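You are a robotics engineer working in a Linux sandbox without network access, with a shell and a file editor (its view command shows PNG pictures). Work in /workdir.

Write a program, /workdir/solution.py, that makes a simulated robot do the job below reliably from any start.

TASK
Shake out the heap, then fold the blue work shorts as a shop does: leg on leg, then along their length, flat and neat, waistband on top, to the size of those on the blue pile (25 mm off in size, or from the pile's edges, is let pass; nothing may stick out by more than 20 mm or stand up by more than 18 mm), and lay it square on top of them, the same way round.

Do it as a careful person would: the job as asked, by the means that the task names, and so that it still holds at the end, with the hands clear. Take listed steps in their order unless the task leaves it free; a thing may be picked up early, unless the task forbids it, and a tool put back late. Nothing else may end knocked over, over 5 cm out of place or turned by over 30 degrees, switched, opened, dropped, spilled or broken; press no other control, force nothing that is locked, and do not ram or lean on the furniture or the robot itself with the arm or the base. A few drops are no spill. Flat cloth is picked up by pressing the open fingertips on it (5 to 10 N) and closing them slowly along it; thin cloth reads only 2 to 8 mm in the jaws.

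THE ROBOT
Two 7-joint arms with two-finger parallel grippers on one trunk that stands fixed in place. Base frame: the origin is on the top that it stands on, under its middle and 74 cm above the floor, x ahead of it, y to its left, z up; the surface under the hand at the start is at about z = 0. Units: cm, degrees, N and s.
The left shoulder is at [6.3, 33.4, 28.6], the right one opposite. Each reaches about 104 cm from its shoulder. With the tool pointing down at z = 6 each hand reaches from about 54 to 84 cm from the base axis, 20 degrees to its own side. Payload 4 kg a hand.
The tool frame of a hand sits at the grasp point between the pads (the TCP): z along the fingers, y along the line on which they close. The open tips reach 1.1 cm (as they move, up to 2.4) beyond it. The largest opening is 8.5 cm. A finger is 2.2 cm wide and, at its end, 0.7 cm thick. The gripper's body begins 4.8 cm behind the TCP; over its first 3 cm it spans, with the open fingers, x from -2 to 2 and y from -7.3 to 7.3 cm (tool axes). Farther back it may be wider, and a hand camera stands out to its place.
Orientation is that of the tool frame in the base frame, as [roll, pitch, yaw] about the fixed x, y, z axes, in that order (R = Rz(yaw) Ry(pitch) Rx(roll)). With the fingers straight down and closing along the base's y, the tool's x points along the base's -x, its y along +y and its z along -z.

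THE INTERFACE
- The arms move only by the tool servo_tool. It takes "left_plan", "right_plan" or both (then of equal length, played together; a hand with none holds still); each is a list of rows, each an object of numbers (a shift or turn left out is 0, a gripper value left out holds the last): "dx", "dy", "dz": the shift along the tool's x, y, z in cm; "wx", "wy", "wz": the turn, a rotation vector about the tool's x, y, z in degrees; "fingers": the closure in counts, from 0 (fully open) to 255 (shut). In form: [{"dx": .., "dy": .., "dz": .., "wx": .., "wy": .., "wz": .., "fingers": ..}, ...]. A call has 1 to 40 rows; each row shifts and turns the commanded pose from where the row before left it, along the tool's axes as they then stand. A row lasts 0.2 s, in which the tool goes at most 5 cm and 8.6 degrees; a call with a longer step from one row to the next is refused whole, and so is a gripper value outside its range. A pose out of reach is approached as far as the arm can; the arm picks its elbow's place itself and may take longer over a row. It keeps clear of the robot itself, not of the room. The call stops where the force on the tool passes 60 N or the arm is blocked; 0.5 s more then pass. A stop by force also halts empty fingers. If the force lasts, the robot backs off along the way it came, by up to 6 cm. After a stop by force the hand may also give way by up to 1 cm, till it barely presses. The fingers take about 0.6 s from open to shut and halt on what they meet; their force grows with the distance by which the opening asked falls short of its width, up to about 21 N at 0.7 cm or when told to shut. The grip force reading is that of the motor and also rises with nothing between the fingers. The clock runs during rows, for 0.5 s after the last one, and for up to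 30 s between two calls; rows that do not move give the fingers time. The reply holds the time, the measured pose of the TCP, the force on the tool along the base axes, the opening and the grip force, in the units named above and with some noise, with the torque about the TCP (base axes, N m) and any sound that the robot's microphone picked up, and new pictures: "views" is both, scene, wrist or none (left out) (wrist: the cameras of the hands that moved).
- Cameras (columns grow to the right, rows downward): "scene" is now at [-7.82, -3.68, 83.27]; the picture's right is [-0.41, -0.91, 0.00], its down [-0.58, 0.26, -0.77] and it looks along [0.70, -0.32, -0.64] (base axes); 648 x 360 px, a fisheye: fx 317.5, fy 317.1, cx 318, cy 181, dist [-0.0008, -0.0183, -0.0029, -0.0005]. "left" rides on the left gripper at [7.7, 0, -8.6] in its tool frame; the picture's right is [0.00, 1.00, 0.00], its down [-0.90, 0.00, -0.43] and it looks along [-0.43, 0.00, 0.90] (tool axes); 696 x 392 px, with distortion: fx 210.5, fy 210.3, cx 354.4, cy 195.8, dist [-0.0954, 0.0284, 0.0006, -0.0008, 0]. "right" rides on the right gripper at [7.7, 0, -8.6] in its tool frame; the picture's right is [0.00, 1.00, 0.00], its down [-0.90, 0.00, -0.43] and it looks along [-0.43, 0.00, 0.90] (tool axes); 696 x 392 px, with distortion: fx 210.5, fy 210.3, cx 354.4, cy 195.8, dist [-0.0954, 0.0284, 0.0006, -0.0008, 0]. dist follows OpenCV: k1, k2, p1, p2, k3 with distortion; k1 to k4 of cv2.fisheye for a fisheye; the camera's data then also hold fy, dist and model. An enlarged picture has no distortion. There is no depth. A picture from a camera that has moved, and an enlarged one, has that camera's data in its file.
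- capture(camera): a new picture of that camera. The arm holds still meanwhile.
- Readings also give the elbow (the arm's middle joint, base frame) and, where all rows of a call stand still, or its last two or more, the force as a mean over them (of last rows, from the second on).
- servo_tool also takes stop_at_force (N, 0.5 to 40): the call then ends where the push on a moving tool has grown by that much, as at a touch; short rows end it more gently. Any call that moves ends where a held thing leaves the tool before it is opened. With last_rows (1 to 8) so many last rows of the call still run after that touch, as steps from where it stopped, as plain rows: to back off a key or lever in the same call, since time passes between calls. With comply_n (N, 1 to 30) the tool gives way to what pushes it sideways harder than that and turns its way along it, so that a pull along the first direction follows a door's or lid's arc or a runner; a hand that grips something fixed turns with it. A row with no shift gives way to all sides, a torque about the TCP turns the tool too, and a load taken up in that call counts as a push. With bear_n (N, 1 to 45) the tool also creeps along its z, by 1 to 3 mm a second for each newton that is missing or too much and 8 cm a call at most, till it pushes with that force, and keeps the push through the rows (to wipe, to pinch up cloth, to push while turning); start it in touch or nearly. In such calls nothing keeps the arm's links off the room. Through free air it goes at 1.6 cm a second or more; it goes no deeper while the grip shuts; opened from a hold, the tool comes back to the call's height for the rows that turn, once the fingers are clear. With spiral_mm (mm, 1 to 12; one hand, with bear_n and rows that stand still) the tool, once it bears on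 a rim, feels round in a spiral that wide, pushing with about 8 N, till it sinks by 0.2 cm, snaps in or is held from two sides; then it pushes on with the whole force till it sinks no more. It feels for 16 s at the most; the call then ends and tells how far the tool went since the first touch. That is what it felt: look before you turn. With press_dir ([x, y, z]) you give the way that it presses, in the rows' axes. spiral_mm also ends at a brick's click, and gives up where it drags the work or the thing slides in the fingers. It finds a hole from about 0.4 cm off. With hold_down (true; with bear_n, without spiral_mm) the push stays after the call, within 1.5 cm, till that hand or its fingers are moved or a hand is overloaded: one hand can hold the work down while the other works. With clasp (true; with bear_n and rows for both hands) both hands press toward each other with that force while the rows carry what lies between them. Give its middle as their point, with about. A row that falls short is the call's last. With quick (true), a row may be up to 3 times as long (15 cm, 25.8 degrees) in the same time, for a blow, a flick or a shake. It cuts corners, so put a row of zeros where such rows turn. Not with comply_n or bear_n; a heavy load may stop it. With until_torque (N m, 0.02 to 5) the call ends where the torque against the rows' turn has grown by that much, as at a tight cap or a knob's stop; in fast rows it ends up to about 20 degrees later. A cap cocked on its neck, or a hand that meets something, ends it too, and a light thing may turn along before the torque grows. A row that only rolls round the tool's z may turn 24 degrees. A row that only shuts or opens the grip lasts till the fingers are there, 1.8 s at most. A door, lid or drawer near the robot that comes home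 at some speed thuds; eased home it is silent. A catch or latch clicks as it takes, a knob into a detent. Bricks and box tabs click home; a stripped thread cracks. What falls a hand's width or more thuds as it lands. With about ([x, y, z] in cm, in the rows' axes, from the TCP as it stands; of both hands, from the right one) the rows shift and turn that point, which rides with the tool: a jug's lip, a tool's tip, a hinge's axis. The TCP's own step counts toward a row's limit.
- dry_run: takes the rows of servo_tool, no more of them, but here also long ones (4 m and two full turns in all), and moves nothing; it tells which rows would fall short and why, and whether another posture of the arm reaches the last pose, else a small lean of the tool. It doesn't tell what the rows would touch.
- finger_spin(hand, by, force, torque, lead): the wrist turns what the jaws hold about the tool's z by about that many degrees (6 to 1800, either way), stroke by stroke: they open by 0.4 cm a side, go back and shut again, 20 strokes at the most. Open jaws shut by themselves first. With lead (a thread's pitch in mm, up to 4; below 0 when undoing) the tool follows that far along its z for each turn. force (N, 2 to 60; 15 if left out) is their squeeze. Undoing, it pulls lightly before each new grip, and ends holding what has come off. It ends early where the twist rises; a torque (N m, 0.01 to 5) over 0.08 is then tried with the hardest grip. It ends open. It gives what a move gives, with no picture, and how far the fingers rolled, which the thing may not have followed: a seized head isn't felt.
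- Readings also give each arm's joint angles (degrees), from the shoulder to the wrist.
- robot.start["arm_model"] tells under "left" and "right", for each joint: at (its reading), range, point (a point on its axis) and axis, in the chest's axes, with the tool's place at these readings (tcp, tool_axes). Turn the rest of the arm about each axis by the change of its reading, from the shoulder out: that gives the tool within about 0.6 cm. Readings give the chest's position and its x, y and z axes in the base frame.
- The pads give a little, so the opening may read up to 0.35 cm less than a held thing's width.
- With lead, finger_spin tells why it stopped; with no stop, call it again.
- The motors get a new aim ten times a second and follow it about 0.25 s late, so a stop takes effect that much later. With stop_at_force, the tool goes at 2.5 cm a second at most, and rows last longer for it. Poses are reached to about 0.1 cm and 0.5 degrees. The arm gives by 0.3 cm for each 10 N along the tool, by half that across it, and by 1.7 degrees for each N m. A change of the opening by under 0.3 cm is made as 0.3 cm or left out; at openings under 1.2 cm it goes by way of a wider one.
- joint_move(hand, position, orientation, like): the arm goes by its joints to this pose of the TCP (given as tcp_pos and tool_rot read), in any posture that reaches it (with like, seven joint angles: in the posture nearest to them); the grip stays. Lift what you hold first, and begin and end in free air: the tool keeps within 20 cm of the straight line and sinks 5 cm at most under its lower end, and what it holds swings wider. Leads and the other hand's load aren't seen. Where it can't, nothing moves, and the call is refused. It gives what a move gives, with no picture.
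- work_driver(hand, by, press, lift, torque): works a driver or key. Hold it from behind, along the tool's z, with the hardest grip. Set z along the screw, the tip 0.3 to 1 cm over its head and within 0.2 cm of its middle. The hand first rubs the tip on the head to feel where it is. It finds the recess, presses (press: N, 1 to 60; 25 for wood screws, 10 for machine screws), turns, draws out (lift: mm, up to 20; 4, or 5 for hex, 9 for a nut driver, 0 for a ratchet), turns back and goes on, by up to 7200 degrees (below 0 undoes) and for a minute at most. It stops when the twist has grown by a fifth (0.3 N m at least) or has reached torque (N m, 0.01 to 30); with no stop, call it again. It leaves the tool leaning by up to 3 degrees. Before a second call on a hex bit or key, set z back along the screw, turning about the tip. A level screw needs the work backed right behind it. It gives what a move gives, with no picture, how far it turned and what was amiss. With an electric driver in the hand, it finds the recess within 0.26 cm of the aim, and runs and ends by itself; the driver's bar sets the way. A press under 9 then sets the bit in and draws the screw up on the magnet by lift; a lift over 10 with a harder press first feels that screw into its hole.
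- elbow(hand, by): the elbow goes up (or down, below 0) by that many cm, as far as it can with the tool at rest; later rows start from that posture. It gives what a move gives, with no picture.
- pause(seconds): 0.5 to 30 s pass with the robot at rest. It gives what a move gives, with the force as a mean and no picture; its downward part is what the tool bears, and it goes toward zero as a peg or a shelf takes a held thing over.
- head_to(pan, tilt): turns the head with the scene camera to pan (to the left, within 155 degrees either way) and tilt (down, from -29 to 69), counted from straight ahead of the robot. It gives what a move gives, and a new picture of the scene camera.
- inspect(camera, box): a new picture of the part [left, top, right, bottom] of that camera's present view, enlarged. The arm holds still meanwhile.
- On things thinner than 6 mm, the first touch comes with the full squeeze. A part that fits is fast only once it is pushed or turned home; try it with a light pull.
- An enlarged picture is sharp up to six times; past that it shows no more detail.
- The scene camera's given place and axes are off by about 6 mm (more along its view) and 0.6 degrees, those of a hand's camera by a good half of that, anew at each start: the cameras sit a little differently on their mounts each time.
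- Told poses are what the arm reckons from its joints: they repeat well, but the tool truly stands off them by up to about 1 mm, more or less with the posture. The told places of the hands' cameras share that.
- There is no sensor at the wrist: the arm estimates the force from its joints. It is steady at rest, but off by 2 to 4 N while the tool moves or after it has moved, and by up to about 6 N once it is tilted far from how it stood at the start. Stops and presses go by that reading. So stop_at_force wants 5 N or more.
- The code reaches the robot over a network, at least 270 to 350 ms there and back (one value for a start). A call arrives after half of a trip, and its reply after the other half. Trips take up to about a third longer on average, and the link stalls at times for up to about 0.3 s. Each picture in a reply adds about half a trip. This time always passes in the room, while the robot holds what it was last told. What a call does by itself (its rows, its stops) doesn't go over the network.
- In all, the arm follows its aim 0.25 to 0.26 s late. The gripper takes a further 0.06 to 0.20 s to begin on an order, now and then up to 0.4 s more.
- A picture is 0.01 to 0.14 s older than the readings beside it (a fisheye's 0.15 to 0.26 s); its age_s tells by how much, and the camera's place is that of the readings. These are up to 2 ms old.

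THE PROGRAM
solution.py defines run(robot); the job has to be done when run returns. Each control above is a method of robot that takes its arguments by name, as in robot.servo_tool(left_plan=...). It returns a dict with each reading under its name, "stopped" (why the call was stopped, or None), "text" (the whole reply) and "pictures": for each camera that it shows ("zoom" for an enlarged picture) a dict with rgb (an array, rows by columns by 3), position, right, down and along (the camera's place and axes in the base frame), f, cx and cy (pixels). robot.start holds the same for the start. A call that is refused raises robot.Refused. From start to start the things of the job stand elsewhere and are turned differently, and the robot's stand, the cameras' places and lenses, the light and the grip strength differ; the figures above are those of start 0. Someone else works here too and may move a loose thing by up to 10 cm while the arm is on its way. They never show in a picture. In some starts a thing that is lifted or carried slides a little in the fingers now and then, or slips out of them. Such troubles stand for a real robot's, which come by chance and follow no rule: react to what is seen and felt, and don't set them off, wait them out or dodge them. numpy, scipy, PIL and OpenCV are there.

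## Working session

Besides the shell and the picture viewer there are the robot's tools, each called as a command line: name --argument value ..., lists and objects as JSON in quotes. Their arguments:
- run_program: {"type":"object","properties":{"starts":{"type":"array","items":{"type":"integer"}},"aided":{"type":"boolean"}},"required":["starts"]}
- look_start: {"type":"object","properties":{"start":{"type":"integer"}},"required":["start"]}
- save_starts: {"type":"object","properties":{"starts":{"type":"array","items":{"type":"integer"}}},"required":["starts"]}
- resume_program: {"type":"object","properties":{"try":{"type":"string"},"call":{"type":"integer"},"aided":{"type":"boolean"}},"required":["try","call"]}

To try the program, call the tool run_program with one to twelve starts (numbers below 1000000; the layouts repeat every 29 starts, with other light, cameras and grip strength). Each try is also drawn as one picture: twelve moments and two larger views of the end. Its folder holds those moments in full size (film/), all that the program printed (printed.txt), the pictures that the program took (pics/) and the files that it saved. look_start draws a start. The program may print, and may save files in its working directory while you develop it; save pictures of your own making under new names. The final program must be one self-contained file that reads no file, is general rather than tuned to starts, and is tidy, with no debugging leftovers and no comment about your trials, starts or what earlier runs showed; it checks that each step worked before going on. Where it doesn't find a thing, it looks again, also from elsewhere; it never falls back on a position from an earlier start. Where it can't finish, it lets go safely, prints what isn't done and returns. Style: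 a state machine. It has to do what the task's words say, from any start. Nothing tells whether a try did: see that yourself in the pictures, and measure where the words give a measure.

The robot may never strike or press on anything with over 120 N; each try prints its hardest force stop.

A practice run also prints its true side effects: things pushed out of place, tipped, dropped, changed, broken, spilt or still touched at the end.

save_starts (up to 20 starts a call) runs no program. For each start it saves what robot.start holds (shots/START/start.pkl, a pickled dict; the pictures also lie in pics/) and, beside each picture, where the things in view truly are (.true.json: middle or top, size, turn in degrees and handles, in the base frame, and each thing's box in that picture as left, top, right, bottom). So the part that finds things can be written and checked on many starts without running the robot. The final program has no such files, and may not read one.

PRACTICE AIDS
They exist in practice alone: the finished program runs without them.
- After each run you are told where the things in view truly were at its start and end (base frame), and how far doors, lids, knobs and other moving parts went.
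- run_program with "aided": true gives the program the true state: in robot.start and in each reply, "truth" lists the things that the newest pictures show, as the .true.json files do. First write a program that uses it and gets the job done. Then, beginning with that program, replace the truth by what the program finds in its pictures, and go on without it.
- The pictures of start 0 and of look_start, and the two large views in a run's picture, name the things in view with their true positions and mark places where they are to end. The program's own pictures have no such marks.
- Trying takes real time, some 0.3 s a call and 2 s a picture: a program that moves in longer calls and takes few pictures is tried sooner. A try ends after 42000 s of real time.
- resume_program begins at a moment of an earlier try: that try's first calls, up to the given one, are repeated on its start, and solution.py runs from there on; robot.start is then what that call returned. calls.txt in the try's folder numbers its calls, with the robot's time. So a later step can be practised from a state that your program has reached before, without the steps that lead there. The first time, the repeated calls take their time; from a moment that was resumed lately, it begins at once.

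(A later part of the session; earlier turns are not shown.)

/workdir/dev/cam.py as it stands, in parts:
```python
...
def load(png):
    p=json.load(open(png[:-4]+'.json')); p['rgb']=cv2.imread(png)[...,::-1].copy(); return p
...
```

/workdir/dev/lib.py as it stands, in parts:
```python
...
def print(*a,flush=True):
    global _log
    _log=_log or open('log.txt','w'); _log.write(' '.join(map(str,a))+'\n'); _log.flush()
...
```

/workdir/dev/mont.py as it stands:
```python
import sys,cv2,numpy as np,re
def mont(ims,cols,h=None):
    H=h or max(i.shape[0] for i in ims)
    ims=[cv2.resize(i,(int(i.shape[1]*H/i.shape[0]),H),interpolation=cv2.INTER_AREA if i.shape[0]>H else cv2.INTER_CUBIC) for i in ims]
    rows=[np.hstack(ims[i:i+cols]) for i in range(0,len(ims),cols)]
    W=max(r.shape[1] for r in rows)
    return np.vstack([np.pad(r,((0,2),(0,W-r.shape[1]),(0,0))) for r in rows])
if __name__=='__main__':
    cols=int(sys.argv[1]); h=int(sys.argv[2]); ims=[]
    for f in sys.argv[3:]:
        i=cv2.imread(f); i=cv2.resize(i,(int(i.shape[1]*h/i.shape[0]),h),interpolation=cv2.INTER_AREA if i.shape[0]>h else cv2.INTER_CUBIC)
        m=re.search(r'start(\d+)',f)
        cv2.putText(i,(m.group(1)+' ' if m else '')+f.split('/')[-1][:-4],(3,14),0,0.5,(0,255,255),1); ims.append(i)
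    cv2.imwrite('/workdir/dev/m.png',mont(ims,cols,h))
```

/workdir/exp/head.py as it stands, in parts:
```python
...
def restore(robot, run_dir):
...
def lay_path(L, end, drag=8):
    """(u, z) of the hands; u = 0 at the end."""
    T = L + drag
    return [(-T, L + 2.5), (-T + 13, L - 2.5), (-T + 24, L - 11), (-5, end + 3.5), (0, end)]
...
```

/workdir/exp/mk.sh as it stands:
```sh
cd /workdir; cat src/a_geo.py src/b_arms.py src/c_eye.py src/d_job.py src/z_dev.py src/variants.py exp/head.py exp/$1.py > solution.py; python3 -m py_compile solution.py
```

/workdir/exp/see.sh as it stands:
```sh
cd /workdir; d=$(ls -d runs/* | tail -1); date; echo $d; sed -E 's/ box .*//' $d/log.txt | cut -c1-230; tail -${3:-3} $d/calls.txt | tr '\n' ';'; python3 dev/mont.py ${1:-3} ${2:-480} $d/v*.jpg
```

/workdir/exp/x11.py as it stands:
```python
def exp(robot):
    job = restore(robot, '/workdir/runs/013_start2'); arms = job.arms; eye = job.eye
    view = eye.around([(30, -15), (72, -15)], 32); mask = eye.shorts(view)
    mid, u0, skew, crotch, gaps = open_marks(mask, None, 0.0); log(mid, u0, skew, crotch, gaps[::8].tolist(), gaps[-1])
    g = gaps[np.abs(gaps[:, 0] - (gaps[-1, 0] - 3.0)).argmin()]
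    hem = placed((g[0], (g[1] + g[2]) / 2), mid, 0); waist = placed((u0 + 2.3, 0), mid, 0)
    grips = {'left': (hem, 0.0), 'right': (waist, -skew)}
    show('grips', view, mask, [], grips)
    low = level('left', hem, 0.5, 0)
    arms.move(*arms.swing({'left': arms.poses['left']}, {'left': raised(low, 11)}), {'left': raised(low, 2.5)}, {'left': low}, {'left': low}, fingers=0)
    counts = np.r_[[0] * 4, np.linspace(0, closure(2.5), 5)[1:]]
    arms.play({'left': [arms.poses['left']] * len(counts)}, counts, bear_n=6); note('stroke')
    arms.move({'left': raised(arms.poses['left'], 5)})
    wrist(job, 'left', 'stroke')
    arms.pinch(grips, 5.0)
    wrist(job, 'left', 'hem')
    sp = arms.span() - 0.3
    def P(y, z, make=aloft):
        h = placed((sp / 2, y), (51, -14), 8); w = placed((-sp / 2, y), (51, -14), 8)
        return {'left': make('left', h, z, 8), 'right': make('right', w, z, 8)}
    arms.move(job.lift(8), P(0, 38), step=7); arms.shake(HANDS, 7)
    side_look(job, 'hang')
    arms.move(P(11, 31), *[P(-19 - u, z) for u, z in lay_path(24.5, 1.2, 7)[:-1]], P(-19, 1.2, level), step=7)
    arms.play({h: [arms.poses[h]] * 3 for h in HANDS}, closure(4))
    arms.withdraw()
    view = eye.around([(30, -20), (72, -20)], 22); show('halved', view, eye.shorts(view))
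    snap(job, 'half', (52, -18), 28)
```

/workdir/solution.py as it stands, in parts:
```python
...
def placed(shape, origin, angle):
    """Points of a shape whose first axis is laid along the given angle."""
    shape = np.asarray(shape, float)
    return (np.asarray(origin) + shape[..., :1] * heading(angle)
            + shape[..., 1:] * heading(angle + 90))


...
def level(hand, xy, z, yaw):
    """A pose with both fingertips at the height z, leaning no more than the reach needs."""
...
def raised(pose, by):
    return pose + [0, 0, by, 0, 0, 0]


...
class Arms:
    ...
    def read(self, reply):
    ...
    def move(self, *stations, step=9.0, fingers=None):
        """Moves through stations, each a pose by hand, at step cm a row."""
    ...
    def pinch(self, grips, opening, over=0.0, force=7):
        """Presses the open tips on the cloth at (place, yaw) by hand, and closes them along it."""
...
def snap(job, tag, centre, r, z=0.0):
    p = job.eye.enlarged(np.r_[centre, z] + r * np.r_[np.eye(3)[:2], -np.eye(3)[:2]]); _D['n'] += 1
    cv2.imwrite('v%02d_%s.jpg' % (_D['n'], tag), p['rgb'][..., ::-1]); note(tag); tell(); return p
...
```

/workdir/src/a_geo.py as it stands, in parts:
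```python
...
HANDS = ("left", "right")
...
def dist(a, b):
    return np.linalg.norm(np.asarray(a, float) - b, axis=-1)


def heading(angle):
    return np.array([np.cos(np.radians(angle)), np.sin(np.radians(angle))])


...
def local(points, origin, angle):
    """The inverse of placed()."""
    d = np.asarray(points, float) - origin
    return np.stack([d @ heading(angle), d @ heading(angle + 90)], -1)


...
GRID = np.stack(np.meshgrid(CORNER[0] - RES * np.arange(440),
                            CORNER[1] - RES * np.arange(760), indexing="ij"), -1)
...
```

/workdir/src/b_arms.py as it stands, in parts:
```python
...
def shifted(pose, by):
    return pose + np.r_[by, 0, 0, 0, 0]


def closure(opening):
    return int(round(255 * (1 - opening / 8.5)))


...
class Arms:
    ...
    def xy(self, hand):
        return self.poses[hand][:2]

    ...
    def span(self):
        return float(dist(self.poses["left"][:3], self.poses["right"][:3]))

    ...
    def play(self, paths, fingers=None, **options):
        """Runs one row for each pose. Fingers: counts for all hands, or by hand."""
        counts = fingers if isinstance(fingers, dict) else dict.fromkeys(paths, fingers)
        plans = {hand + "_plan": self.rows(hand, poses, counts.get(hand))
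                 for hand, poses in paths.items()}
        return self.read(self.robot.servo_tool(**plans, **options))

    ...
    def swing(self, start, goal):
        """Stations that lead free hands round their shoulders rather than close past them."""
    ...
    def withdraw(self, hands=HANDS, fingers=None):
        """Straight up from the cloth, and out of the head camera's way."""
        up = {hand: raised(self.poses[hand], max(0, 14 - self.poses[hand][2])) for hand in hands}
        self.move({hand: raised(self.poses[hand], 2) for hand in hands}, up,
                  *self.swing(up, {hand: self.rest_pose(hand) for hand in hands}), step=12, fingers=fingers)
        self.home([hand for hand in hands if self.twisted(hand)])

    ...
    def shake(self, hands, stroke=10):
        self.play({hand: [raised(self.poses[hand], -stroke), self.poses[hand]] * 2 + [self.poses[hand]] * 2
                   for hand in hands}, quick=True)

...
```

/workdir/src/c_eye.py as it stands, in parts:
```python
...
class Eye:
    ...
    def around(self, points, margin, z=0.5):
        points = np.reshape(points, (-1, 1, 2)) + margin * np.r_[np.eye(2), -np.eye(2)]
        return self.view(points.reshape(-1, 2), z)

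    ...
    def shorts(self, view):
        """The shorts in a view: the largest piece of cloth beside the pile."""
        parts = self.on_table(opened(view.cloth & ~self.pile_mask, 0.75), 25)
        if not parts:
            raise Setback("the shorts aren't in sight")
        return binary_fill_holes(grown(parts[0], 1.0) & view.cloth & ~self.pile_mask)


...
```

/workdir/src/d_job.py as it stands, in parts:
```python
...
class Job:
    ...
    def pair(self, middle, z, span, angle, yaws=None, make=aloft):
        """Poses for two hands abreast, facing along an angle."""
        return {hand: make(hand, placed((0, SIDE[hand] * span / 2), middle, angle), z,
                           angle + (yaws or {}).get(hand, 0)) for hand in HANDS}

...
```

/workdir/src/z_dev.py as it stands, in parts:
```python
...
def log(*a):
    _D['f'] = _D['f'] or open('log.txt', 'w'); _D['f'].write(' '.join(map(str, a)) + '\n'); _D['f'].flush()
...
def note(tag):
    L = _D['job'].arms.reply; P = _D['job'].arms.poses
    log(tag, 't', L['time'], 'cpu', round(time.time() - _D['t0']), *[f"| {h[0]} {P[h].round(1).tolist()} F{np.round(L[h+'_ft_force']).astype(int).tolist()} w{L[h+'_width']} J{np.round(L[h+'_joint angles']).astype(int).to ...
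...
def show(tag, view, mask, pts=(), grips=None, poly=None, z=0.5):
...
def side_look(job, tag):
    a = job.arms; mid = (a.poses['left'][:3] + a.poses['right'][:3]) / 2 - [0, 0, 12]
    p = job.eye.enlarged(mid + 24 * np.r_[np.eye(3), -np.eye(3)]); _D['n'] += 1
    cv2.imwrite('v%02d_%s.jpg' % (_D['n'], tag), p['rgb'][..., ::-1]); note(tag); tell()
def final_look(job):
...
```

```bash
cd /workdir; python3 - <<'EOF'
import re
s=open('exp/x11.py').read()
s=s.replace("waist = placed((u0 + 2.3, 0), mid, 0)","waist = placed((u0 + 2.2, 1.0), mid, 0); skew = 0.5\n    g1 = gaps[np.abs(gaps[:, 2] - gaps[:, 1] - 6.5).argmin()]; first = placed((g1[0], (g1[1] + g1[2]) / 2), mid, 0)")
s=s.replace("low = level('left', hem, 0.5, 0)","low = level('left', first, 0.5, 0)").replace("arms.pinch(grips, 5.0)","arms.pinch(grips, 6.0)")
s=s.replace("arms.move({'left': raised(arms.poses['left'], 5)})","arms.move({'left': raised(arms.poses['left'], 10)}); snap(job, 'stroke', hem, 14)")
open('exp/x11.py','w').write(s)
EOF
sh exp/mk.sh x11; cat > dev/chk.py <<'EOF'
EOF
sed -e "s/^    view = eye.around(\[(30, -15).*/    view = eye.around([(30, -15), (72, -15)], 32); mask = eye.shorts(view); OM=(np.array([28.1,-15.1]),-1.1,2.0,(25,1),np.array([[34,-1.5,5.2],[39,-2,6.5],[42,-2.2,7.2]]))/; s/= open_marks(mask, None, 0.0)/= OM/" -i solution.py; python3 dev/mock.py 2 v 2>&1 | cut -c1-200 | tail -20; sh exp/mk.sh x11
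```

```text
2 [ 28.1 -15.1] -1.1 2.0 (25, 1) [[34.0, -1.5, 5.2]] [42.  -2.2  7.2]
show grips t 0 cpu 0 | l [40.0,30.0,27.6,-0.0,0.0,-0.0] F[0,0,0] w8.5 J[5,0,0,0,0,0,0] | r [40.0,-30.0,27.6,0.0,0.0,-0.0] F[0,0,0] w8.5 J[5,0,0,0,0,0,0]
  MOCK strain 1.4 gap 10.6 roll 41 ['move', 'exp', '_run'] [ 62. -13.   3.] [ 40. -30.  30.]
stroke t 5.8 cpu 1 | l [62.1,-13.3,0.6,0.0,6.0,-0.0] F[0,0,0] w2.4999999999999996 J[40,0,0,0,0,0,0] | r [40.0,-30.0,27.6,0.0,0.0,-0.0] F[0,0,0] w8.5 J[5,0,0,0,0,0,0]
  MOCK strain 1.2 gap 10.4 roll 41 ['move', 'exp', '_run'] [ 62. -13.  13.] [ 40. -30.  30.]
stroke t 7.1 cpu 1 | l [62.1,-13.3,10.6,0.0,6.0,0.0] F[0,0,0] w2.4999999999999996 J[40,0,0,0,0,0,0] | r [40.0,-30.0,27.6,0.0,0.0,-0.0] F[0,0,0] w8.5 J[5,0,0,0,0,0,0]
  MOCK strain 1.5 gap 7.0 roll 41 ['move', 'pinch', 'exp'] [ 67. -13.   3.] [ 29. -14.   3.]
pinch t 12.7 cpu 1 | l [67.1,-12.9,0.8,-0.0,14.0,-0.0] F[0,0,0] w0.8 J[37,0,0,0,0,0,0] | r [29.2,-14.1,0.6,-0.5,-4.0,0.0] F[0,0,0] w0.8 J[39,0,0,0,0,0,0]
hang t 17.1 cpu 1 | l [69.6,-11.4,38.0,8.0,27.1,-18.9] F[0,0,0] w0.8 J[35,0,0,0,0,0,0] | r [32.4,-16.6,38.0,8.0,0.0,-0.0] F[0,0,0] w0.8 J[32,0,0,0,0,0,0]
show halved t 25.4 cpu 2 | l [40.0,56.0,26.0,-0.0,0.0,-0.0] F[0,0,0] w4.0 J[-34,0,0,0,0,0,0] | r [40.0,-56.0,26.0,-0.0,-0.0,-0.0] F[0,0,0] w4.0 J[-34,0,0,0,0,0,0]
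half t 25.4 cpu 2 | l [40.0,56.0,26.0,-0.0,0.0,-0.0] F[0,0,0] w4.0 J[-34,0,0,0,0,0,0] | r [40.0,-56.0,26.0,-0.0,-0.0,-0.0] F[0,0,0] w4.0 J[-34,0,0,0,0,0,0]
```

resume_program --try "026_start2" --call 47 --aided true

```text
start 2: the program crashed; ended at 141 s after 4 calls; force stops 0; side effects: none; picture: runs/027_start2/film.png
truly, at the start (base frame, cm): blue work shorts middle [60.0, -19.2, 3.2], its own corners (two of the hem, then the upper outer ends) [[54.3, -16.6, 0.1], [58.9, -26.7, 0.1], [57.1, -28.9, 2.6], [50.1, -17.3, 0.5]], the middle of its top edge [61.2, -27.7, 4.5], 19% lying open; folded blue work shorts middle [57.2, 22.9, 2.4], turned 102.0 degrees; folded blue work shorts middle [58.9, 22.6, 0.8], turned 100.0 degrees
truly, at the end (base frame, cm): blue work shorts middle [49.2, -14.3, 0.9], its own corners (two of the hem, then the upper outer ends) [[70.9, 7.6, 1.2], [73.1, -38.2, 1.5], [27.5, -33.8, 0.5], [27.7, 2.4, 0.6]], the middle of its top edge [26.7, -14.1, 0.2], 83% lying open; folded blue work shorts middle [58.9, 22.6, 0.8], turned 100.0 degrees; folded blue work shorts middle [57.2, 22.9, 2.4], turned 102.0 degrees
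Traceback (most recent call last):
  File "solution.py", line 1122, in run
    try: _run(robot)
         ~~~~^^^^^^^
  File "solution.py", line 1151, in _run
    def _run(robot): exp(robot)
                     ~~~^^^^^^^
  File "solution.py", line 1206, in exp
    arms.move({'left': raised(arms.poses['left'], 10)}); snap(job, 'stroke', hem, 14)
    ~~~~~~~~~^^^^^^^^^^^^^^^^^^^^^^^^^^^^^^^^^^^^^^^^^^
  File "solution.py", line 485, in move
    raise Setback("a move was stopped: " + str(reply["stopped"]))
<run_path>.Setback: a move was stopped: stopped in row 2 (left hand): the held thing left the tool; the commanded pose is now the measured one
```

```bash
cd /workdir; sh exp/see.sh 4 400 18
```

```text
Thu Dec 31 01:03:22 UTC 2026
runs/027_start2
[ 28.125 -15.125] -1.15 2.1692575897285122 (np.float64(25.0), np.float64(1.25)) [[26.0, 0.25, 2.5], [28.0, -0.25, 3.5], [30.0, -0.75, 4.0], [32.0, -1.0, 4.75], [34.0, -1.5, 5.25], [36.0, -1.75, 5.75], [38.0, -2.0, 6.25], [40.0, -2
show grips t 131.0 cpu 302 | l [40.0,56.1,26.0,-0.0,0.1,-0.2] F[-2,0,-1] w5.51 J[-58,18,-32,92,10,73,25] | r [40.0,-56.0,26.0,0.1,-0.2,-0.0] F[0,0,-1] w5.51 J[-14,16,27,93,-7,73,42]
   T [[71.1, 7.8, 1.7], [72.3, -40.1, 1.5], [27.3, -33.7, 0.6], [27.7, 2.3, 0.5]] neck [26.7, -14.0, 0.2] top 5.0 open 0.81
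stroke t 139.7 cpu 328 | l [62.1,-13.2,0.2,0.1,5.0,0.0] F[0,1,8] w2.51 J[36,74,-21,32,24,73,-48] | r [40.0,-56.0,26.1,0.0,-0.1,-0.2] F[0,0,-2] w5.51 J[-13,16,27,93,-7,72,42]
Traceback (most recent call last):
  File "solution.py", line 1122, in run
    try: _run(robot)
         ~~~~^^^^^^^
  File "solution.py", line 1151, in _run
    def _run(robot): exp(robot)
                     ~~~^^^^^^^
  File "solution.py", line 1206, in exp
    arms.move({'left': raised(arms.poses['left'], 10)}); snap(job, 'stroke', hem, 14)
    ~~~~~~~~~^^^^^^^^^^^^^^^^^^^^^^^^^^^^^^^^^^^^^^^^^^
  File "solution.py", line 485, in move
    raise Setback("a move was stopped: " + str(reply["stopped"]))
<run_path>.Setback: a move was stopped: stopped in row 2 (left hand): the held thing left the tool; the commanded pose is now the measured one

34 95.1 s servo_tool;35 98.6 s servo_tool;36 101.5 s servo_tool;37 101.8 s inspect;38 104.2 s servo_tool;39 107.5 s servo_tool;40 112.1 s servo_tool;41 115.4 s servo_tool;42 118.7 s servo_tool;43 119.1 s inspect;44 124.5 s servo_tool;45 124.8 s inspect;46 127.0 s servo_tool;47 131.0 s servo_tool;48 131.3 s inspect;49 136.1 s servo_tool;50 139.7 s servo_tool;51 140.9 s servo_tool;
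```

View /workdir/dev/m.png

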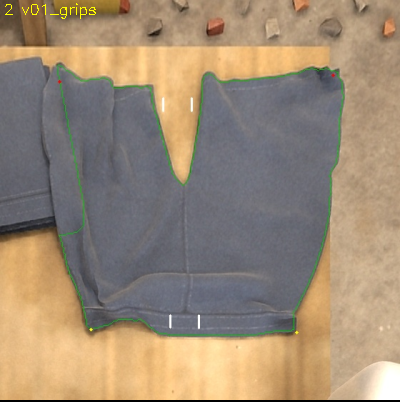

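```bash
cd /workdir; python3 - <<'EOF'
s=open('exp/x11.py').read()
s=s.replace("arms.move({'left': raised(arms.poses['left'], 10)}); snap","arms.move({'left': raised(arms.poses['left'], 1.5)}, {'left': raised(arms.poses['left'], 10)}, fingers=closure(3.2)); snap")
open('exp/x11.py','w').write(s)
EOF
sh exp/mk.sh x11
```

```text
(no output)
```

resume_program --try "026_start2" --call 47 --aided true

```text
start 2: the program ran to its end; ended at 173 s after 17 calls; force stops 0; side effects: none; picture: runs/028_start2/film.png
truly, at the start (base frame, cm): blue work shorts middle [60.0, -19.2, 3.2], its own corners (two of the hem, then the upper outer ends) [[54.3, -16.6, 0.1], [58.9, -26.7, 0.1], [57.1, -28.9, 2.6], [50.1, -17.3, 0.5]], the middle of its top edge [61.2, -27.7, 4.5], 19% lying open; folded blue work shorts middle [57.2, 22.9, 2.4], turned 102.0 degrees; folded blue work shorts middle [58.9, 22.6, 0.8], turned 100.0 degrees
truly, at the end (base frame, cm): blue work shorts middle [53.4, -23.4, 1.0], its own corners (two of the hem, then the upper outer ends) [[73.3, -6.8, 1.9], [75.3, -8.1, 0.3], [31.3, -24.0, 0.1], [30.5, -20.6, 2.5]], the middle of its top edge [31.9, -37.2, 4.1], 48% lying open
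```

```bash
cd /workdir; sh exp/see.sh 3 480 18
```

```text
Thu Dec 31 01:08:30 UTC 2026
runs/028_start2
[ 28.125 -15.125] -1.140909090909091 2.3591197630296765 (np.float64(25.0), np.float64(1.25)) [[26.0, 0.25, 2.5], [28.0, -0.25, 3.5], [30.0, -0.75, 4.0], [32.0, -1.0, 4.75], [34.0, -1.5, 5.25], [36.0, -1.75, 5.75], [38.0, -2.0, 6.2
show grips t 131.0 cpu 9 | l [40.0,56.1,26.0,-0.0,0.1,-0.2] F[-2,0,-1] w5.51 J[-58,18,-32,92,10,73,25] | r [40.0,-56.0,26.0,0.1,-0.2,-0.0] F[0,0,-1] w5.51 J[-14,16,27,93,-7,73,42]
   T [[71.1, 7.8, 1.7], [72.3, -40.1, 1.5], [27.3, -33.7, 0.6], [27.7, 2.3, 0.5]] neck [26.7, -14.0, 0.2] top 5.0 open 0.81
stroke t 139.9 cpu 36 | l [62.1,-13.2,0.3,-0.2,5.1,0.1] F[1,1,7] w2.43 J[36,74,-21,32,25,73,-48] | r [40.0,-56.0,26.1,0.0,-0.1,-0.2] F[-1,1,-1] w5.51 J[-13,16,27,93,-7,72,42]
stroke t 142.1 cpu 46 | l [61.9,-13.2,9.6,-0.3,4.7,0.1] F[-2,-1,0] w3.24 J[37,69,-21,24,23,85,-46] | r [40.0,-56.0,26.1,0.0,-0.1,-0.2] F[-1,1,-1] w5.51 J[-13,16,27,93,-7,72,42]
   T [[70.9, 7.6, 1.2], [73.1, -38.1, 1.5], [27.5, -33.8, 0.5], [27.7, 2.4, 0.6]] neck [26.7, -14.1, 0.2] top 5.1 open 0.83
pinch t 155.6 cpu 130 | l [67.6,-13.0,0.5,0.3,14.3,-0.1] F[-2,-2,7] w0.27 J[37,73,-16,33,26,65,-50] | r [29.3,-14.1,0.4,-0.9,-3.6,0.1] F[-1,-1,7] w0.81 J[38,33,3,131,-12,19,-26]
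hang t 161.2 cpu 184 | l [69.7,-11.4,37.3,7.9,27.0,-18.5] F[-4,0,-1] w0.27 J[32,44,-10,35,9,69,-46] | r [32.4,-16.7,37.6,8.3,-0.4,0.1] F[0,0,-2] w0.49 J[38,0,7,90,0,91,-23]
   T [[74.4, -9.5, 13.6], [75.9, -12.8, 14.0], [30.6, -19.4, 20.7], [30.4, -16.0, 22.4]] neck [29.6, -17.1, 39.9] top 40.0 open 0.15
show halved t 171.8 cpu 259 | l [40.4,56.1,26.0,-0.2,-0.2,-0.2] F[-1,0,0] w4.0 J[-51,18,-23,91,7,73,27] | r [40.1,-56.0,26.0,0.0,-0.2,-0.0] F[-1,0,-1] w4.0 J[-16,16,24,93,-6,72,41]
   T [[73.3, -6.8, 1.9], [75.3, -8.1, 0.3], [31.3, -24.0, 0.1], [30.5, -20.6, 2.5]] neck [31.9, -37.2, 4.1] top 4.3 open 0.48
half t 171.8 cpu 260 | l [40.4,56.1,26.0,-0.2,-0.2,-0.2] F[-1,0,0] w4.0 J[-51,18,-23,91,7,73,27] | r [40.1,-56.0,26.0,0.0,-0.2,-0.0] F[-1,0,-1] w4.0 J[-16,16,24,93,-6,72,41]
   T [[73.3, -6.8, 1.9], [75.3, -8.1, 0.3], [31.3, -24.0, 0.1], [30.5, -20.6, 2.5]] neck [31.9, -37.2, 4.1] top 4.3 open 0.48
47 131.0 s servo_tool;48 131.3 s inspect;49 135.9 s servo_tool;50 139.9 s servo_tool;51 142.1 s servo_tool;52 142.4 s inspect;53 142.9 s capture;54 146.8 s servo_tool;55 155.6 s servo_tool;56 155.9 s capture;57 158.8 s servo_tool;58 161.2 s servo_tool;59 161.5 s inspect;60 165.0 s servo_tool;61 167.2 s servo_tool;62 171.8 s servo_tool;63 172.1 s inspect;64 172.9 s inspect;
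```

View /workdir/dev/m.png

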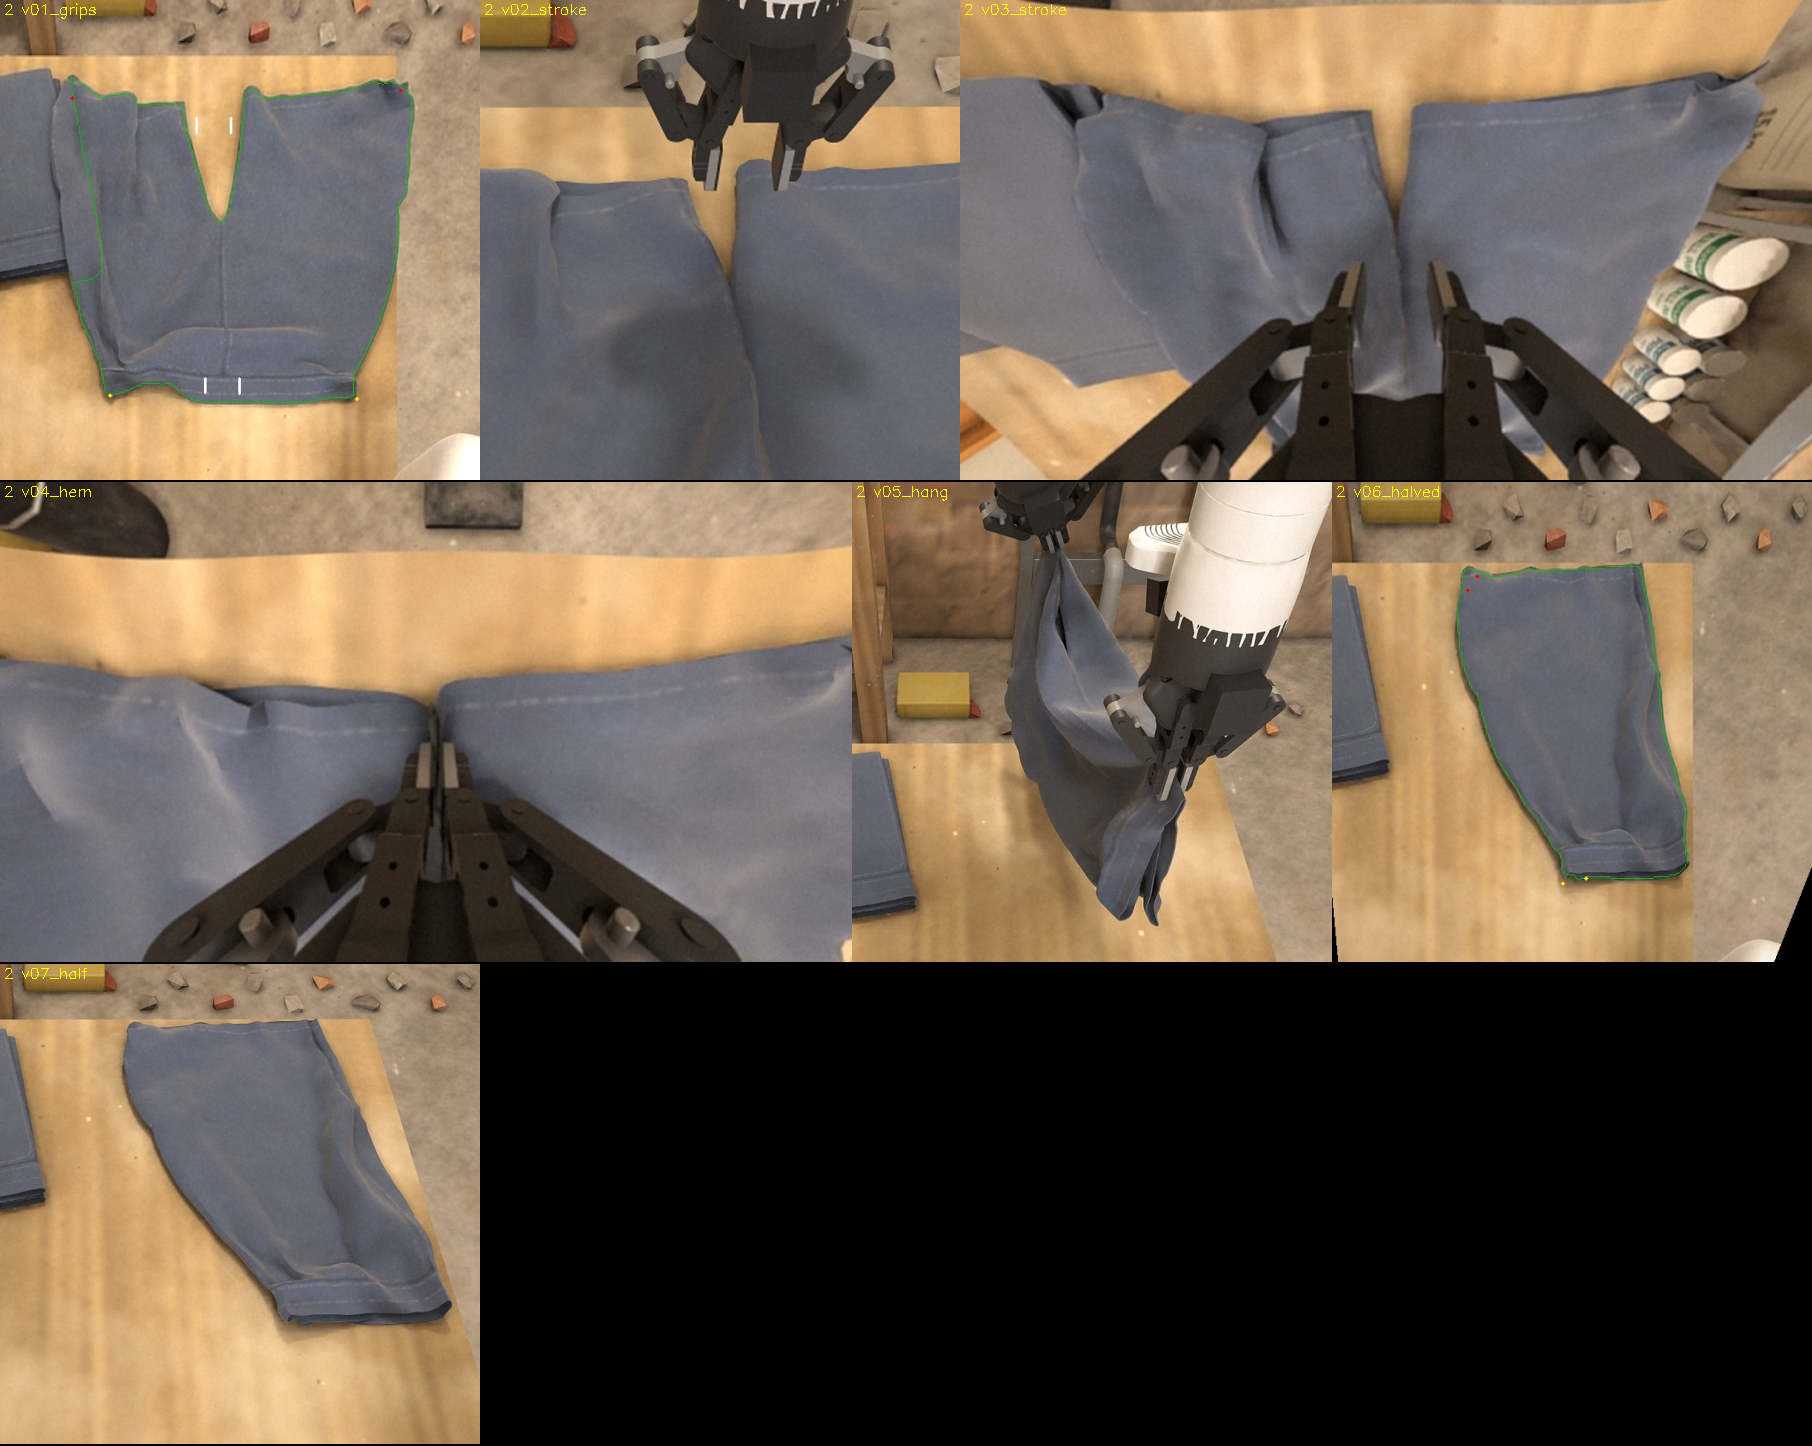

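```bash
cd /workdir; cat >> exp/head.py <<'EOF'
def pat(job, hand, xy, yaw, z, force, slide=None, tag='pat', opening=0):
    arms = job.arms; low = level(hand, xy, z, yaw)
    up = {hand: raised(arms.poses[hand], max(0, z + 5 - arms.poses[hand][2]))}
    far = dist(arms.xy(hand), xy) > 15
    arms.move(up, *(arms.swing(up, {hand: raised(low, 6)}) if far else [{hand: raised(low, 5)}]), {hand: low}, {hand: low}, fingers=closure(opening))
    here = arms.poses[hand]
    rows = [here] * 4 + ([shifted(here, np.array(slide) * t) for t in np.linspace(0, 1, 6)[1:]] if slide is not None else [])
    arms.play({hand: rows}, bear_n=force); note('pressed')
    arms.move({hand: raised(arms.poses[hand], 7)})
    snap(job, tag, xy, 14, z)
EOF
cat > exp/x12.py <<'EOF'
def exp(robot):
    job = restore(robot, '/workdir/runs/013_start2'); arms = job.arms; eye = job.eye
    view = eye.around([(30, -20), (72, -20)], 22); mask = eye.shorts(view)
    pat(job, 'right', (33, -37), 8, 1.2, 15)
    pat(job, 'right', (33, -36), 8, 1.2, 4, (-0.5, 3.5), 'wipe')
    o, a = np.array([31.0, -38.5]), 8.0
    pts = local(GRID[mask], o, a); line = pts[abs(pts[:, 0] - 25.0) < 1.0, 1]; lo, hi = line.min(), line.max(); log(lo, hi)
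    grips = {'left': (placed((25.2, hi - 2.2), o, a), a - 90), 'right': (placed((25.2, lo + 2.2), o, a), a - 90)}
    show('grips', view, mask, [], grips)
    arms.pinch(grips, 6, over=0.4, force=9)
    sp = arms.span() + 0.8; log('span', sp)
    yaws = {'left': -90, 'right': -90}
    P = lambda c, z, f: job.pair(np.array(c, float), z, sp, f, yaws)
    here = (arms.xy('left') + arms.xy('right')) / 2
    arms.move(P(here, 12, a), P((46, -12), 36, 0), step=6); arms.shake(HANDS, 7)
    side_look(job, 'hang')
    c, pa = eye.pile; f = pa - 90
    end = placed((-15.3 + (hi - lo + 0.8) / 2, -13.9 + 4.0), c, pa); at = lambda u: placed((u, 0), end, f)
    arms.move(P(at(-31), 34, f), P(at(-31), 34, f), *[P(at(u), z + 3.2, f) for u, z in lay_path(23.5, 2.5, 7)], step=6)
    snap(job, 'placed', c, 24, 4)
    arms.play({h: [arms.poses[h]] * 2 + [shifted(arms.poses[h], k * heading(f)) for k in (2, 4, 6)] for h in HANDS}, closure(3.5))
    arms.withdraw()
    final_look(job); snap(job, 'end', c, 24, 4)
EOF
sh exp/mk.sh x12;  python3 dev/mock.py 2 v 2>&1 | cut -c1-200 | grep -E 'MOCK|Err|line' | tail -20
```

```text
  MOCK strain 0.0 gap -9.9 roll 119 ['move', 'pinch', 'exp'] [52. -4.  3.] [51.  0.  3.]
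  MOCK strain 0.0 gap -9.9 roll 119 ['gather', 'pinch', 'exp'] [52. -4.  3.] [51.  0.  3.]
  MOCK strain 0.0 gap -11.6 roll 117 ['move', 'exp', '_run'] [ 46. -10.  38.] [ 46. -14.  38.]
  MOCK strain 0.0 gap -8.8 roll 115 ['shake', 'exp', '_run'] [ 46. -10.  38.] [ 46. -14.  38.]
  MOCK strain 0.0 gap -9.0 roll 124 ['move', 'exp', '_run'] [70. 13.  8.] [70.  8.  8.]
  MOCK strain 5.5 gap -7.3 roll 111 ['exp', '_run', 'run'] [75. 14.  8.] [76.  9.  8.]
  MOCK strain 7.0 gap -7.3 roll 109 ['move', 'withdraw', 'exp'] [40. 56. 28.] [ 40. -56.  28.]
```

resume_program --try "028_start2" --call 62 --aided true

```text
start 2: the program ran to its end; ended at 225 s after 24 calls; force stops 0; side effects: none; picture: runs/029_start2/film.png
truly, at the start (base frame, cm): blue work shorts middle [60.0, -19.2, 3.2], its own corners (two of the hem, then the upper outer ends) [[54.3, -16.6, 0.1], [58.9, -26.7, 0.1], [57.1, -28.9, 2.6], [50.1, -17.3, 0.5]], the middle of its top edge [61.2, -27.7, 4.5], 19% lying open; folded blue work shorts middle [57.2, 22.9, 2.4], turned 102.0 degrees; folded blue work shorts middle [58.9, 22.6, 0.8], turned 100.0 degrees
truly, at the end (base frame, cm): blue work shorts middle [60.7, 20.8, 4.5], its own corners (two of the hem, then the upper outer ends) [[52.6, 32.3, 3.9], [47.5, 29.9, 3.9], [47.0, 21.7, 3.3], [46.3, 24.2, 6.1]], the middle of its top edge [49.1, 7.3, 5.8], 30% lying open
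```

```bash
cd /workdir; sh exp/see.sh 4 400 22
```

```text
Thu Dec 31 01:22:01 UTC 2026
runs/029_start2
pressed t 176.8 cpu 341 | l [40.4,56.1,26.0,-0.2,-0.2,-0.2] F[-1,0,0] w4.0 J[-51,18,-23,91,7,73,27] | r [32.9,-37.1,0.3,8.3,-7.3,-1.0] F[-3,-1,19] w0.0 J[2,34,12,132,-11,23,27]
pat t 177.9 cpu 352 | l [40.4,56.1,26.0,-0.2,-0.2,-0.2] F[-1,0,0] w4.0 J[-51,18,-23,91,7,73,27] | r [32.8,-37.0,6.6,8.3,-7.5,-1.0] F[-1,-1,-2] w0.0 J[4,23,13,129,-5,36,21]
   T [[73.3, -6.8, 1.9], [75.3, -8.1, 0.3], [31.3, -24.0, 0.1], [30.5, -20.6, 2.4]] neck [31.6, -37.9, 1.9] top 4.4 open 0.48
pressed t 182.7 cpu 375 | l [40.4,56.1,26.0,-0.2,-0.2,-0.2] F[-1,0,0] w4.0 J[-51,18,-23,91,7,73,27] | r [32.3,-32.6,0.5,7.7,-8.2,-1.6] F[-1,-1,5] w0.0 J[9,33,10,132,-10,24,16]
wipe t 183.8 cpu 386 | l [40.4,56.1,26.0,-0.2,-0.2,-0.2] F[-1,0,0] w4.0 J[-51,18,-23,91,7,73,27] | r [32.3,-32.6,7.2,7.7,-8.1,-1.4] F[-1,-1,-1] w0.0 J[12,22,13,129,-6,38,13]
   T [[73.3, -6.8, 1.8], [75.3, -8.2, 0.3], [31.4, -23.4, 0.1], [30.8, -19.2, 1.7]] neck [30.5, -36.6, 1.9] top 4.4 open 0.48
-0.013389283406137487 25.725552322864136
show grips t 183.8 cpu 387 | l [40.4,56.1,26.0,-0.2,-0.2,-0.2] F[-1,0,0] w4.0 J[-51,18,-23,91,7,73,27] | r [32.3,-32.6,7.2,7.7,-8.1,-1.4] F[-1,-1,-1] w0.0 J[12,22,13,129,-6,38,13]
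   T [[73.3, -6.8, 1.8], [75.3, -8.2, 0.3], [31.4, -23.4, 0.1], [30.8, -19.2, 1.7]] neck [30.5, -36.6, 1.9] top 4.4 open 0.48
pinch t 194.1 cpu 457 | l [53.1,-11.7,0.5,-82.0,1.0,-0.1] F[2,-1,9] w0.68 J[31,65,-32,57,33,65,21] | r [55.7,-32.8,0.5,-81.8,0.3,0.3] F[-2,1,10] w0.73 J[17,47,27,97,-30,43,-57]
span 22.10105154327802
hang t 198.5 cpu 523 | l [46.0,-1.0,35.6,-90.1,-0.7,0.1] F[-1,-3,-1] w0.65 J[31,33,-21,50,11,99,43] | r [46.1,-22.8,35.4,-89.9,-0.4,-0.0] F[-1,1,-3] w0.68 J[40,15,35,78,-9,90,-95]
   T [[48.1, 0.5, 16.2], [45.4, -1.0, 14.3], [45.8, -8.6, 13.3], [42.3, -6.4, 14.4]] neck [39.3, -23.3, 14.2] top 38.7 open 0.1
placed t 203.6 cpu 590 | l [65.1,33.9,5.8,-78.3,-0.5,-0.1] F[0,-5,0] w0.65 J[-4,51,-7,70,6,60,75] | r [69.6,12.4,5.7,-78.4,11.6,8.7] F[-2,5,-1] w0.68 J[40,68,20,34,-21,65,-107]
   T [[52.6, 32.3, 3.9], [47.4, 30.1, 3.8], [46.3, 22.0, 3.3], [44.7, 24.2, 5.4]] neck [47.1, 6.9, 5.5] top 9.2 open 0.29
SHORT 77.6 time: 211.3 | left_tcp_pos: [71.06, 35.33, 16.47] | left_tool_rot: [179.9, 0.4, -77.9] | left_ft_force: [0.1, -1.5, -0.8] | left_wrist_torque: [0.13, 0.19, -0.08] | left_width: 3.51 | left_grip_force: 0.0 | left_joint a
show final t 216.3 cpu 684 | l [40.0,56.1,25.9,-0.2,0.1,-0.2] F[1,-1,0] w3.51 J[-26,16,11,93,-3,72,38] | r [40.2,-56.1,25.5,0.0,0.3,0.5] F[0,0,-1] w3.48 J[-27,16,10,93,-4,71,38]
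   T [[52.6, 32.3, 3.9], [47.5, 29.9, 3.9], [47.0, 21.7, 3.3], [46.3, 24.2, 6.1]] neck [49.1, 7.3, 5.8] top 7.9 open 0.3
FINAL own [[10.0, 2.7], [8.7, 8.2], [0.8, 10.4], [3.4, 10.6], [-13.7, 11.3]] z [3.9, 3.9, 3.3, 6.1] top 7.9
FINAL
end t 224.2 cpu 691 | l [40.0,56.1,25.9,-0.2,0.1,-0.2] F[0,-1,1] w3.51 J[-26,16,11,93,-3,72,38] | r [40.0,-55.7,26.1,-0.1,-0.3,0.0] F[0,-1,0] w8.48 J[-29,15,6,93,-2,72,36]
   T [[52.6, 32.3, 3.9], [47.5, 29.9, 3.9], [47.0, 21.7, 3.3], [46.3, 24.2, 6.1]] neck [49.1, 7.3, 5.8] top 7.9 open 0.3
65 176.8 s servo_tool;66 177.9 s servo_tool;67 178.2 s inspect;68 180.1 s servo_tool;69 182.7 s servo_tool;70 183.8 s servo_tool;71 184.1 s inspect;72 189.3 s servo_tool;73 194.1 s servo_tool;74 196.3 s servo_tool;75 198.5 s servo_tool;76 198.8 s inspect;77 203.6 s servo_tool;78 203.9 s inspect;79 208.1 s servo_tool;80 211.3 s servo_tool;81 216.3 s servo_tool;82 216.6 s inspect;83 220.2 s servo_tool;84 220.5 s capture;85 224.2 s servo_tool;86 224.6 s inspect;
```

View /workdir/dev/m.png

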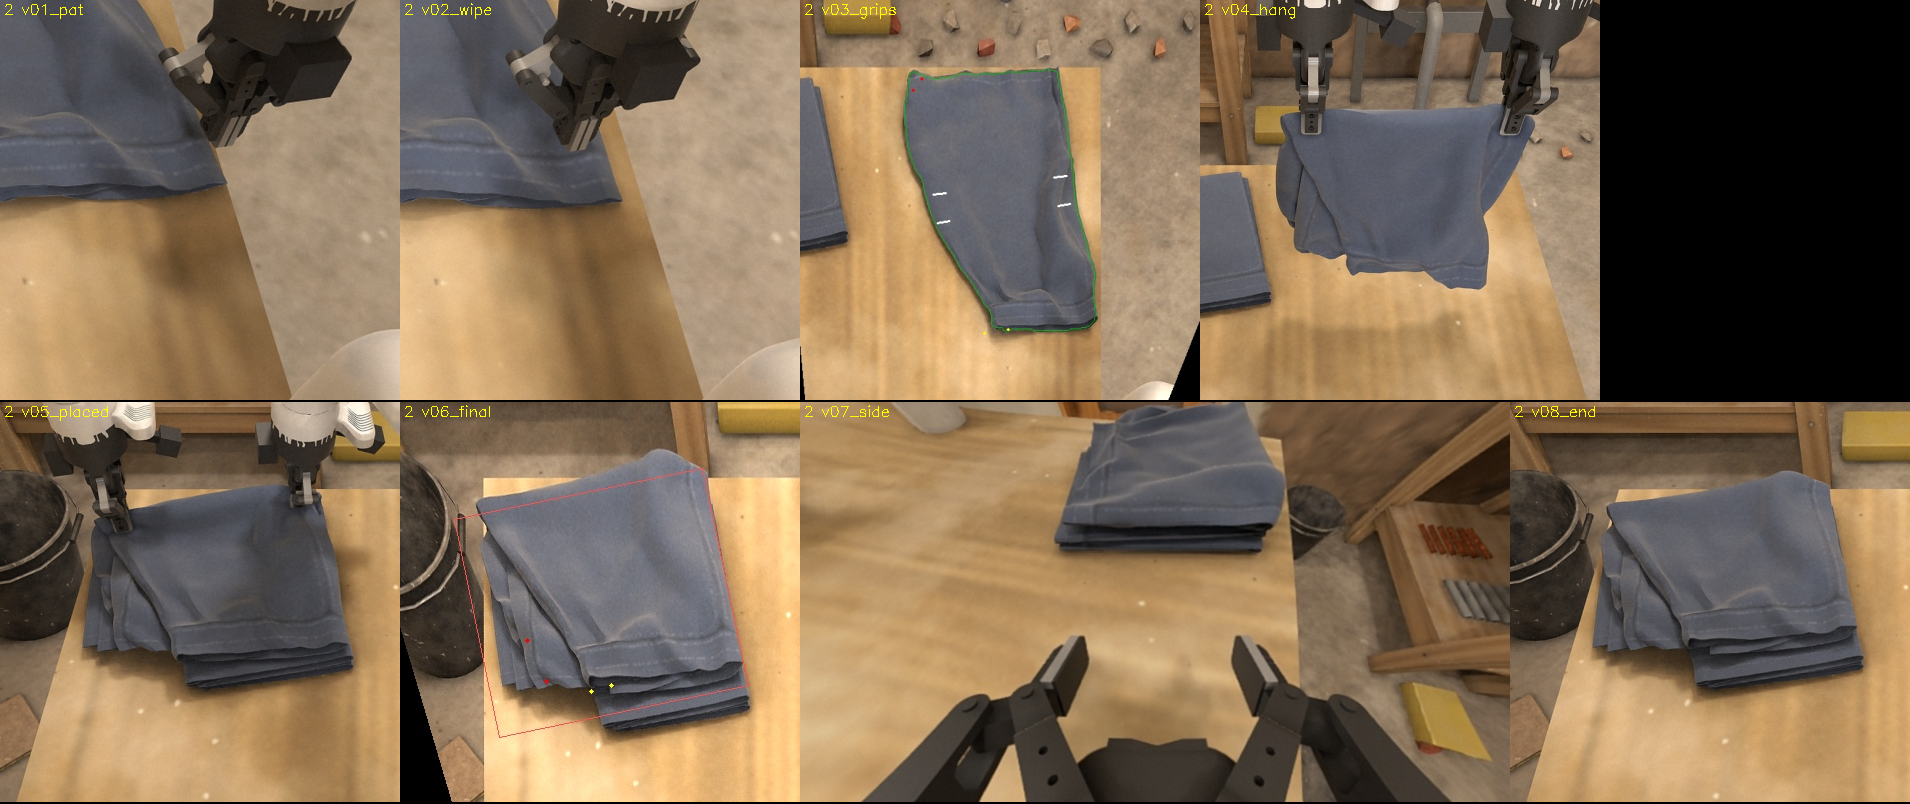

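```bash
cd /workdir; grep FINAL runs/029_start2/log.txt; python3 dev/mont.py 2 640 runs/029_start2/v04*.jpg runs/029_start2/v08*.jpg runs/029_start2/v07*.jpg; python3 - <<'EOF'
import json,glob
f=sorted(glob.glob('/workdir/shots/2/pics/*scene*.true.json'))[0]; print(json.dumps(json.load(open(f)))[:1800])
EOF
```

```text
FINAL own [[10.0, 2.7], [8.7, 8.2], [0.8, 10.4], [3.4, 10.6], [-13.7, 11.3]] z [3.9, 3.9, 3.3, 6.1] top 7.9
FINAL box [[-16.0, -12.7], [12.5, -13.4], [10.2, 8.2], [-15.7, 11.4]]
{"time_s": 0.0, "things": [{"name": "blue work shorts", "centre": [60.0, -19.2, 3.2], "corners": [[70.3, -32.4, 4.3], [63.2, -8.8, 1.5], [47.5, -10.0, 1.0], [54.4, -33.6, 1.7]], "top_z": 9.5, "own_corners": [[54.3, -16.6, 0.1], [58.9, -26.7, 0.1], [57.1, -28.9, 2.6], [50.1, -17.3, 0.5]], "lies_open": 0.19, "neck": [61.2, -27.7, 4.5], "box": [278, 31, 359, 100]}, {"name": "folded blue work shorts", "centre": [57.2, 22.9, 2.4], "size": [31.7, 27.8, 1.6], "yaw": 102.0, "tilt": 0, "foot_top_z": [1.6, 3.2], "box": [144, 52, 250, 137]}, {"name": "folded blue work shorts", "centre": [58.9, 22.6, 0.8], "size": [31.7, 27.8, 1.6], "yaw": 100.0, "tilt": 0, "foot_top_z": [-0.3, 1.8], "box": [159, 54, 251, 137]}]}
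```

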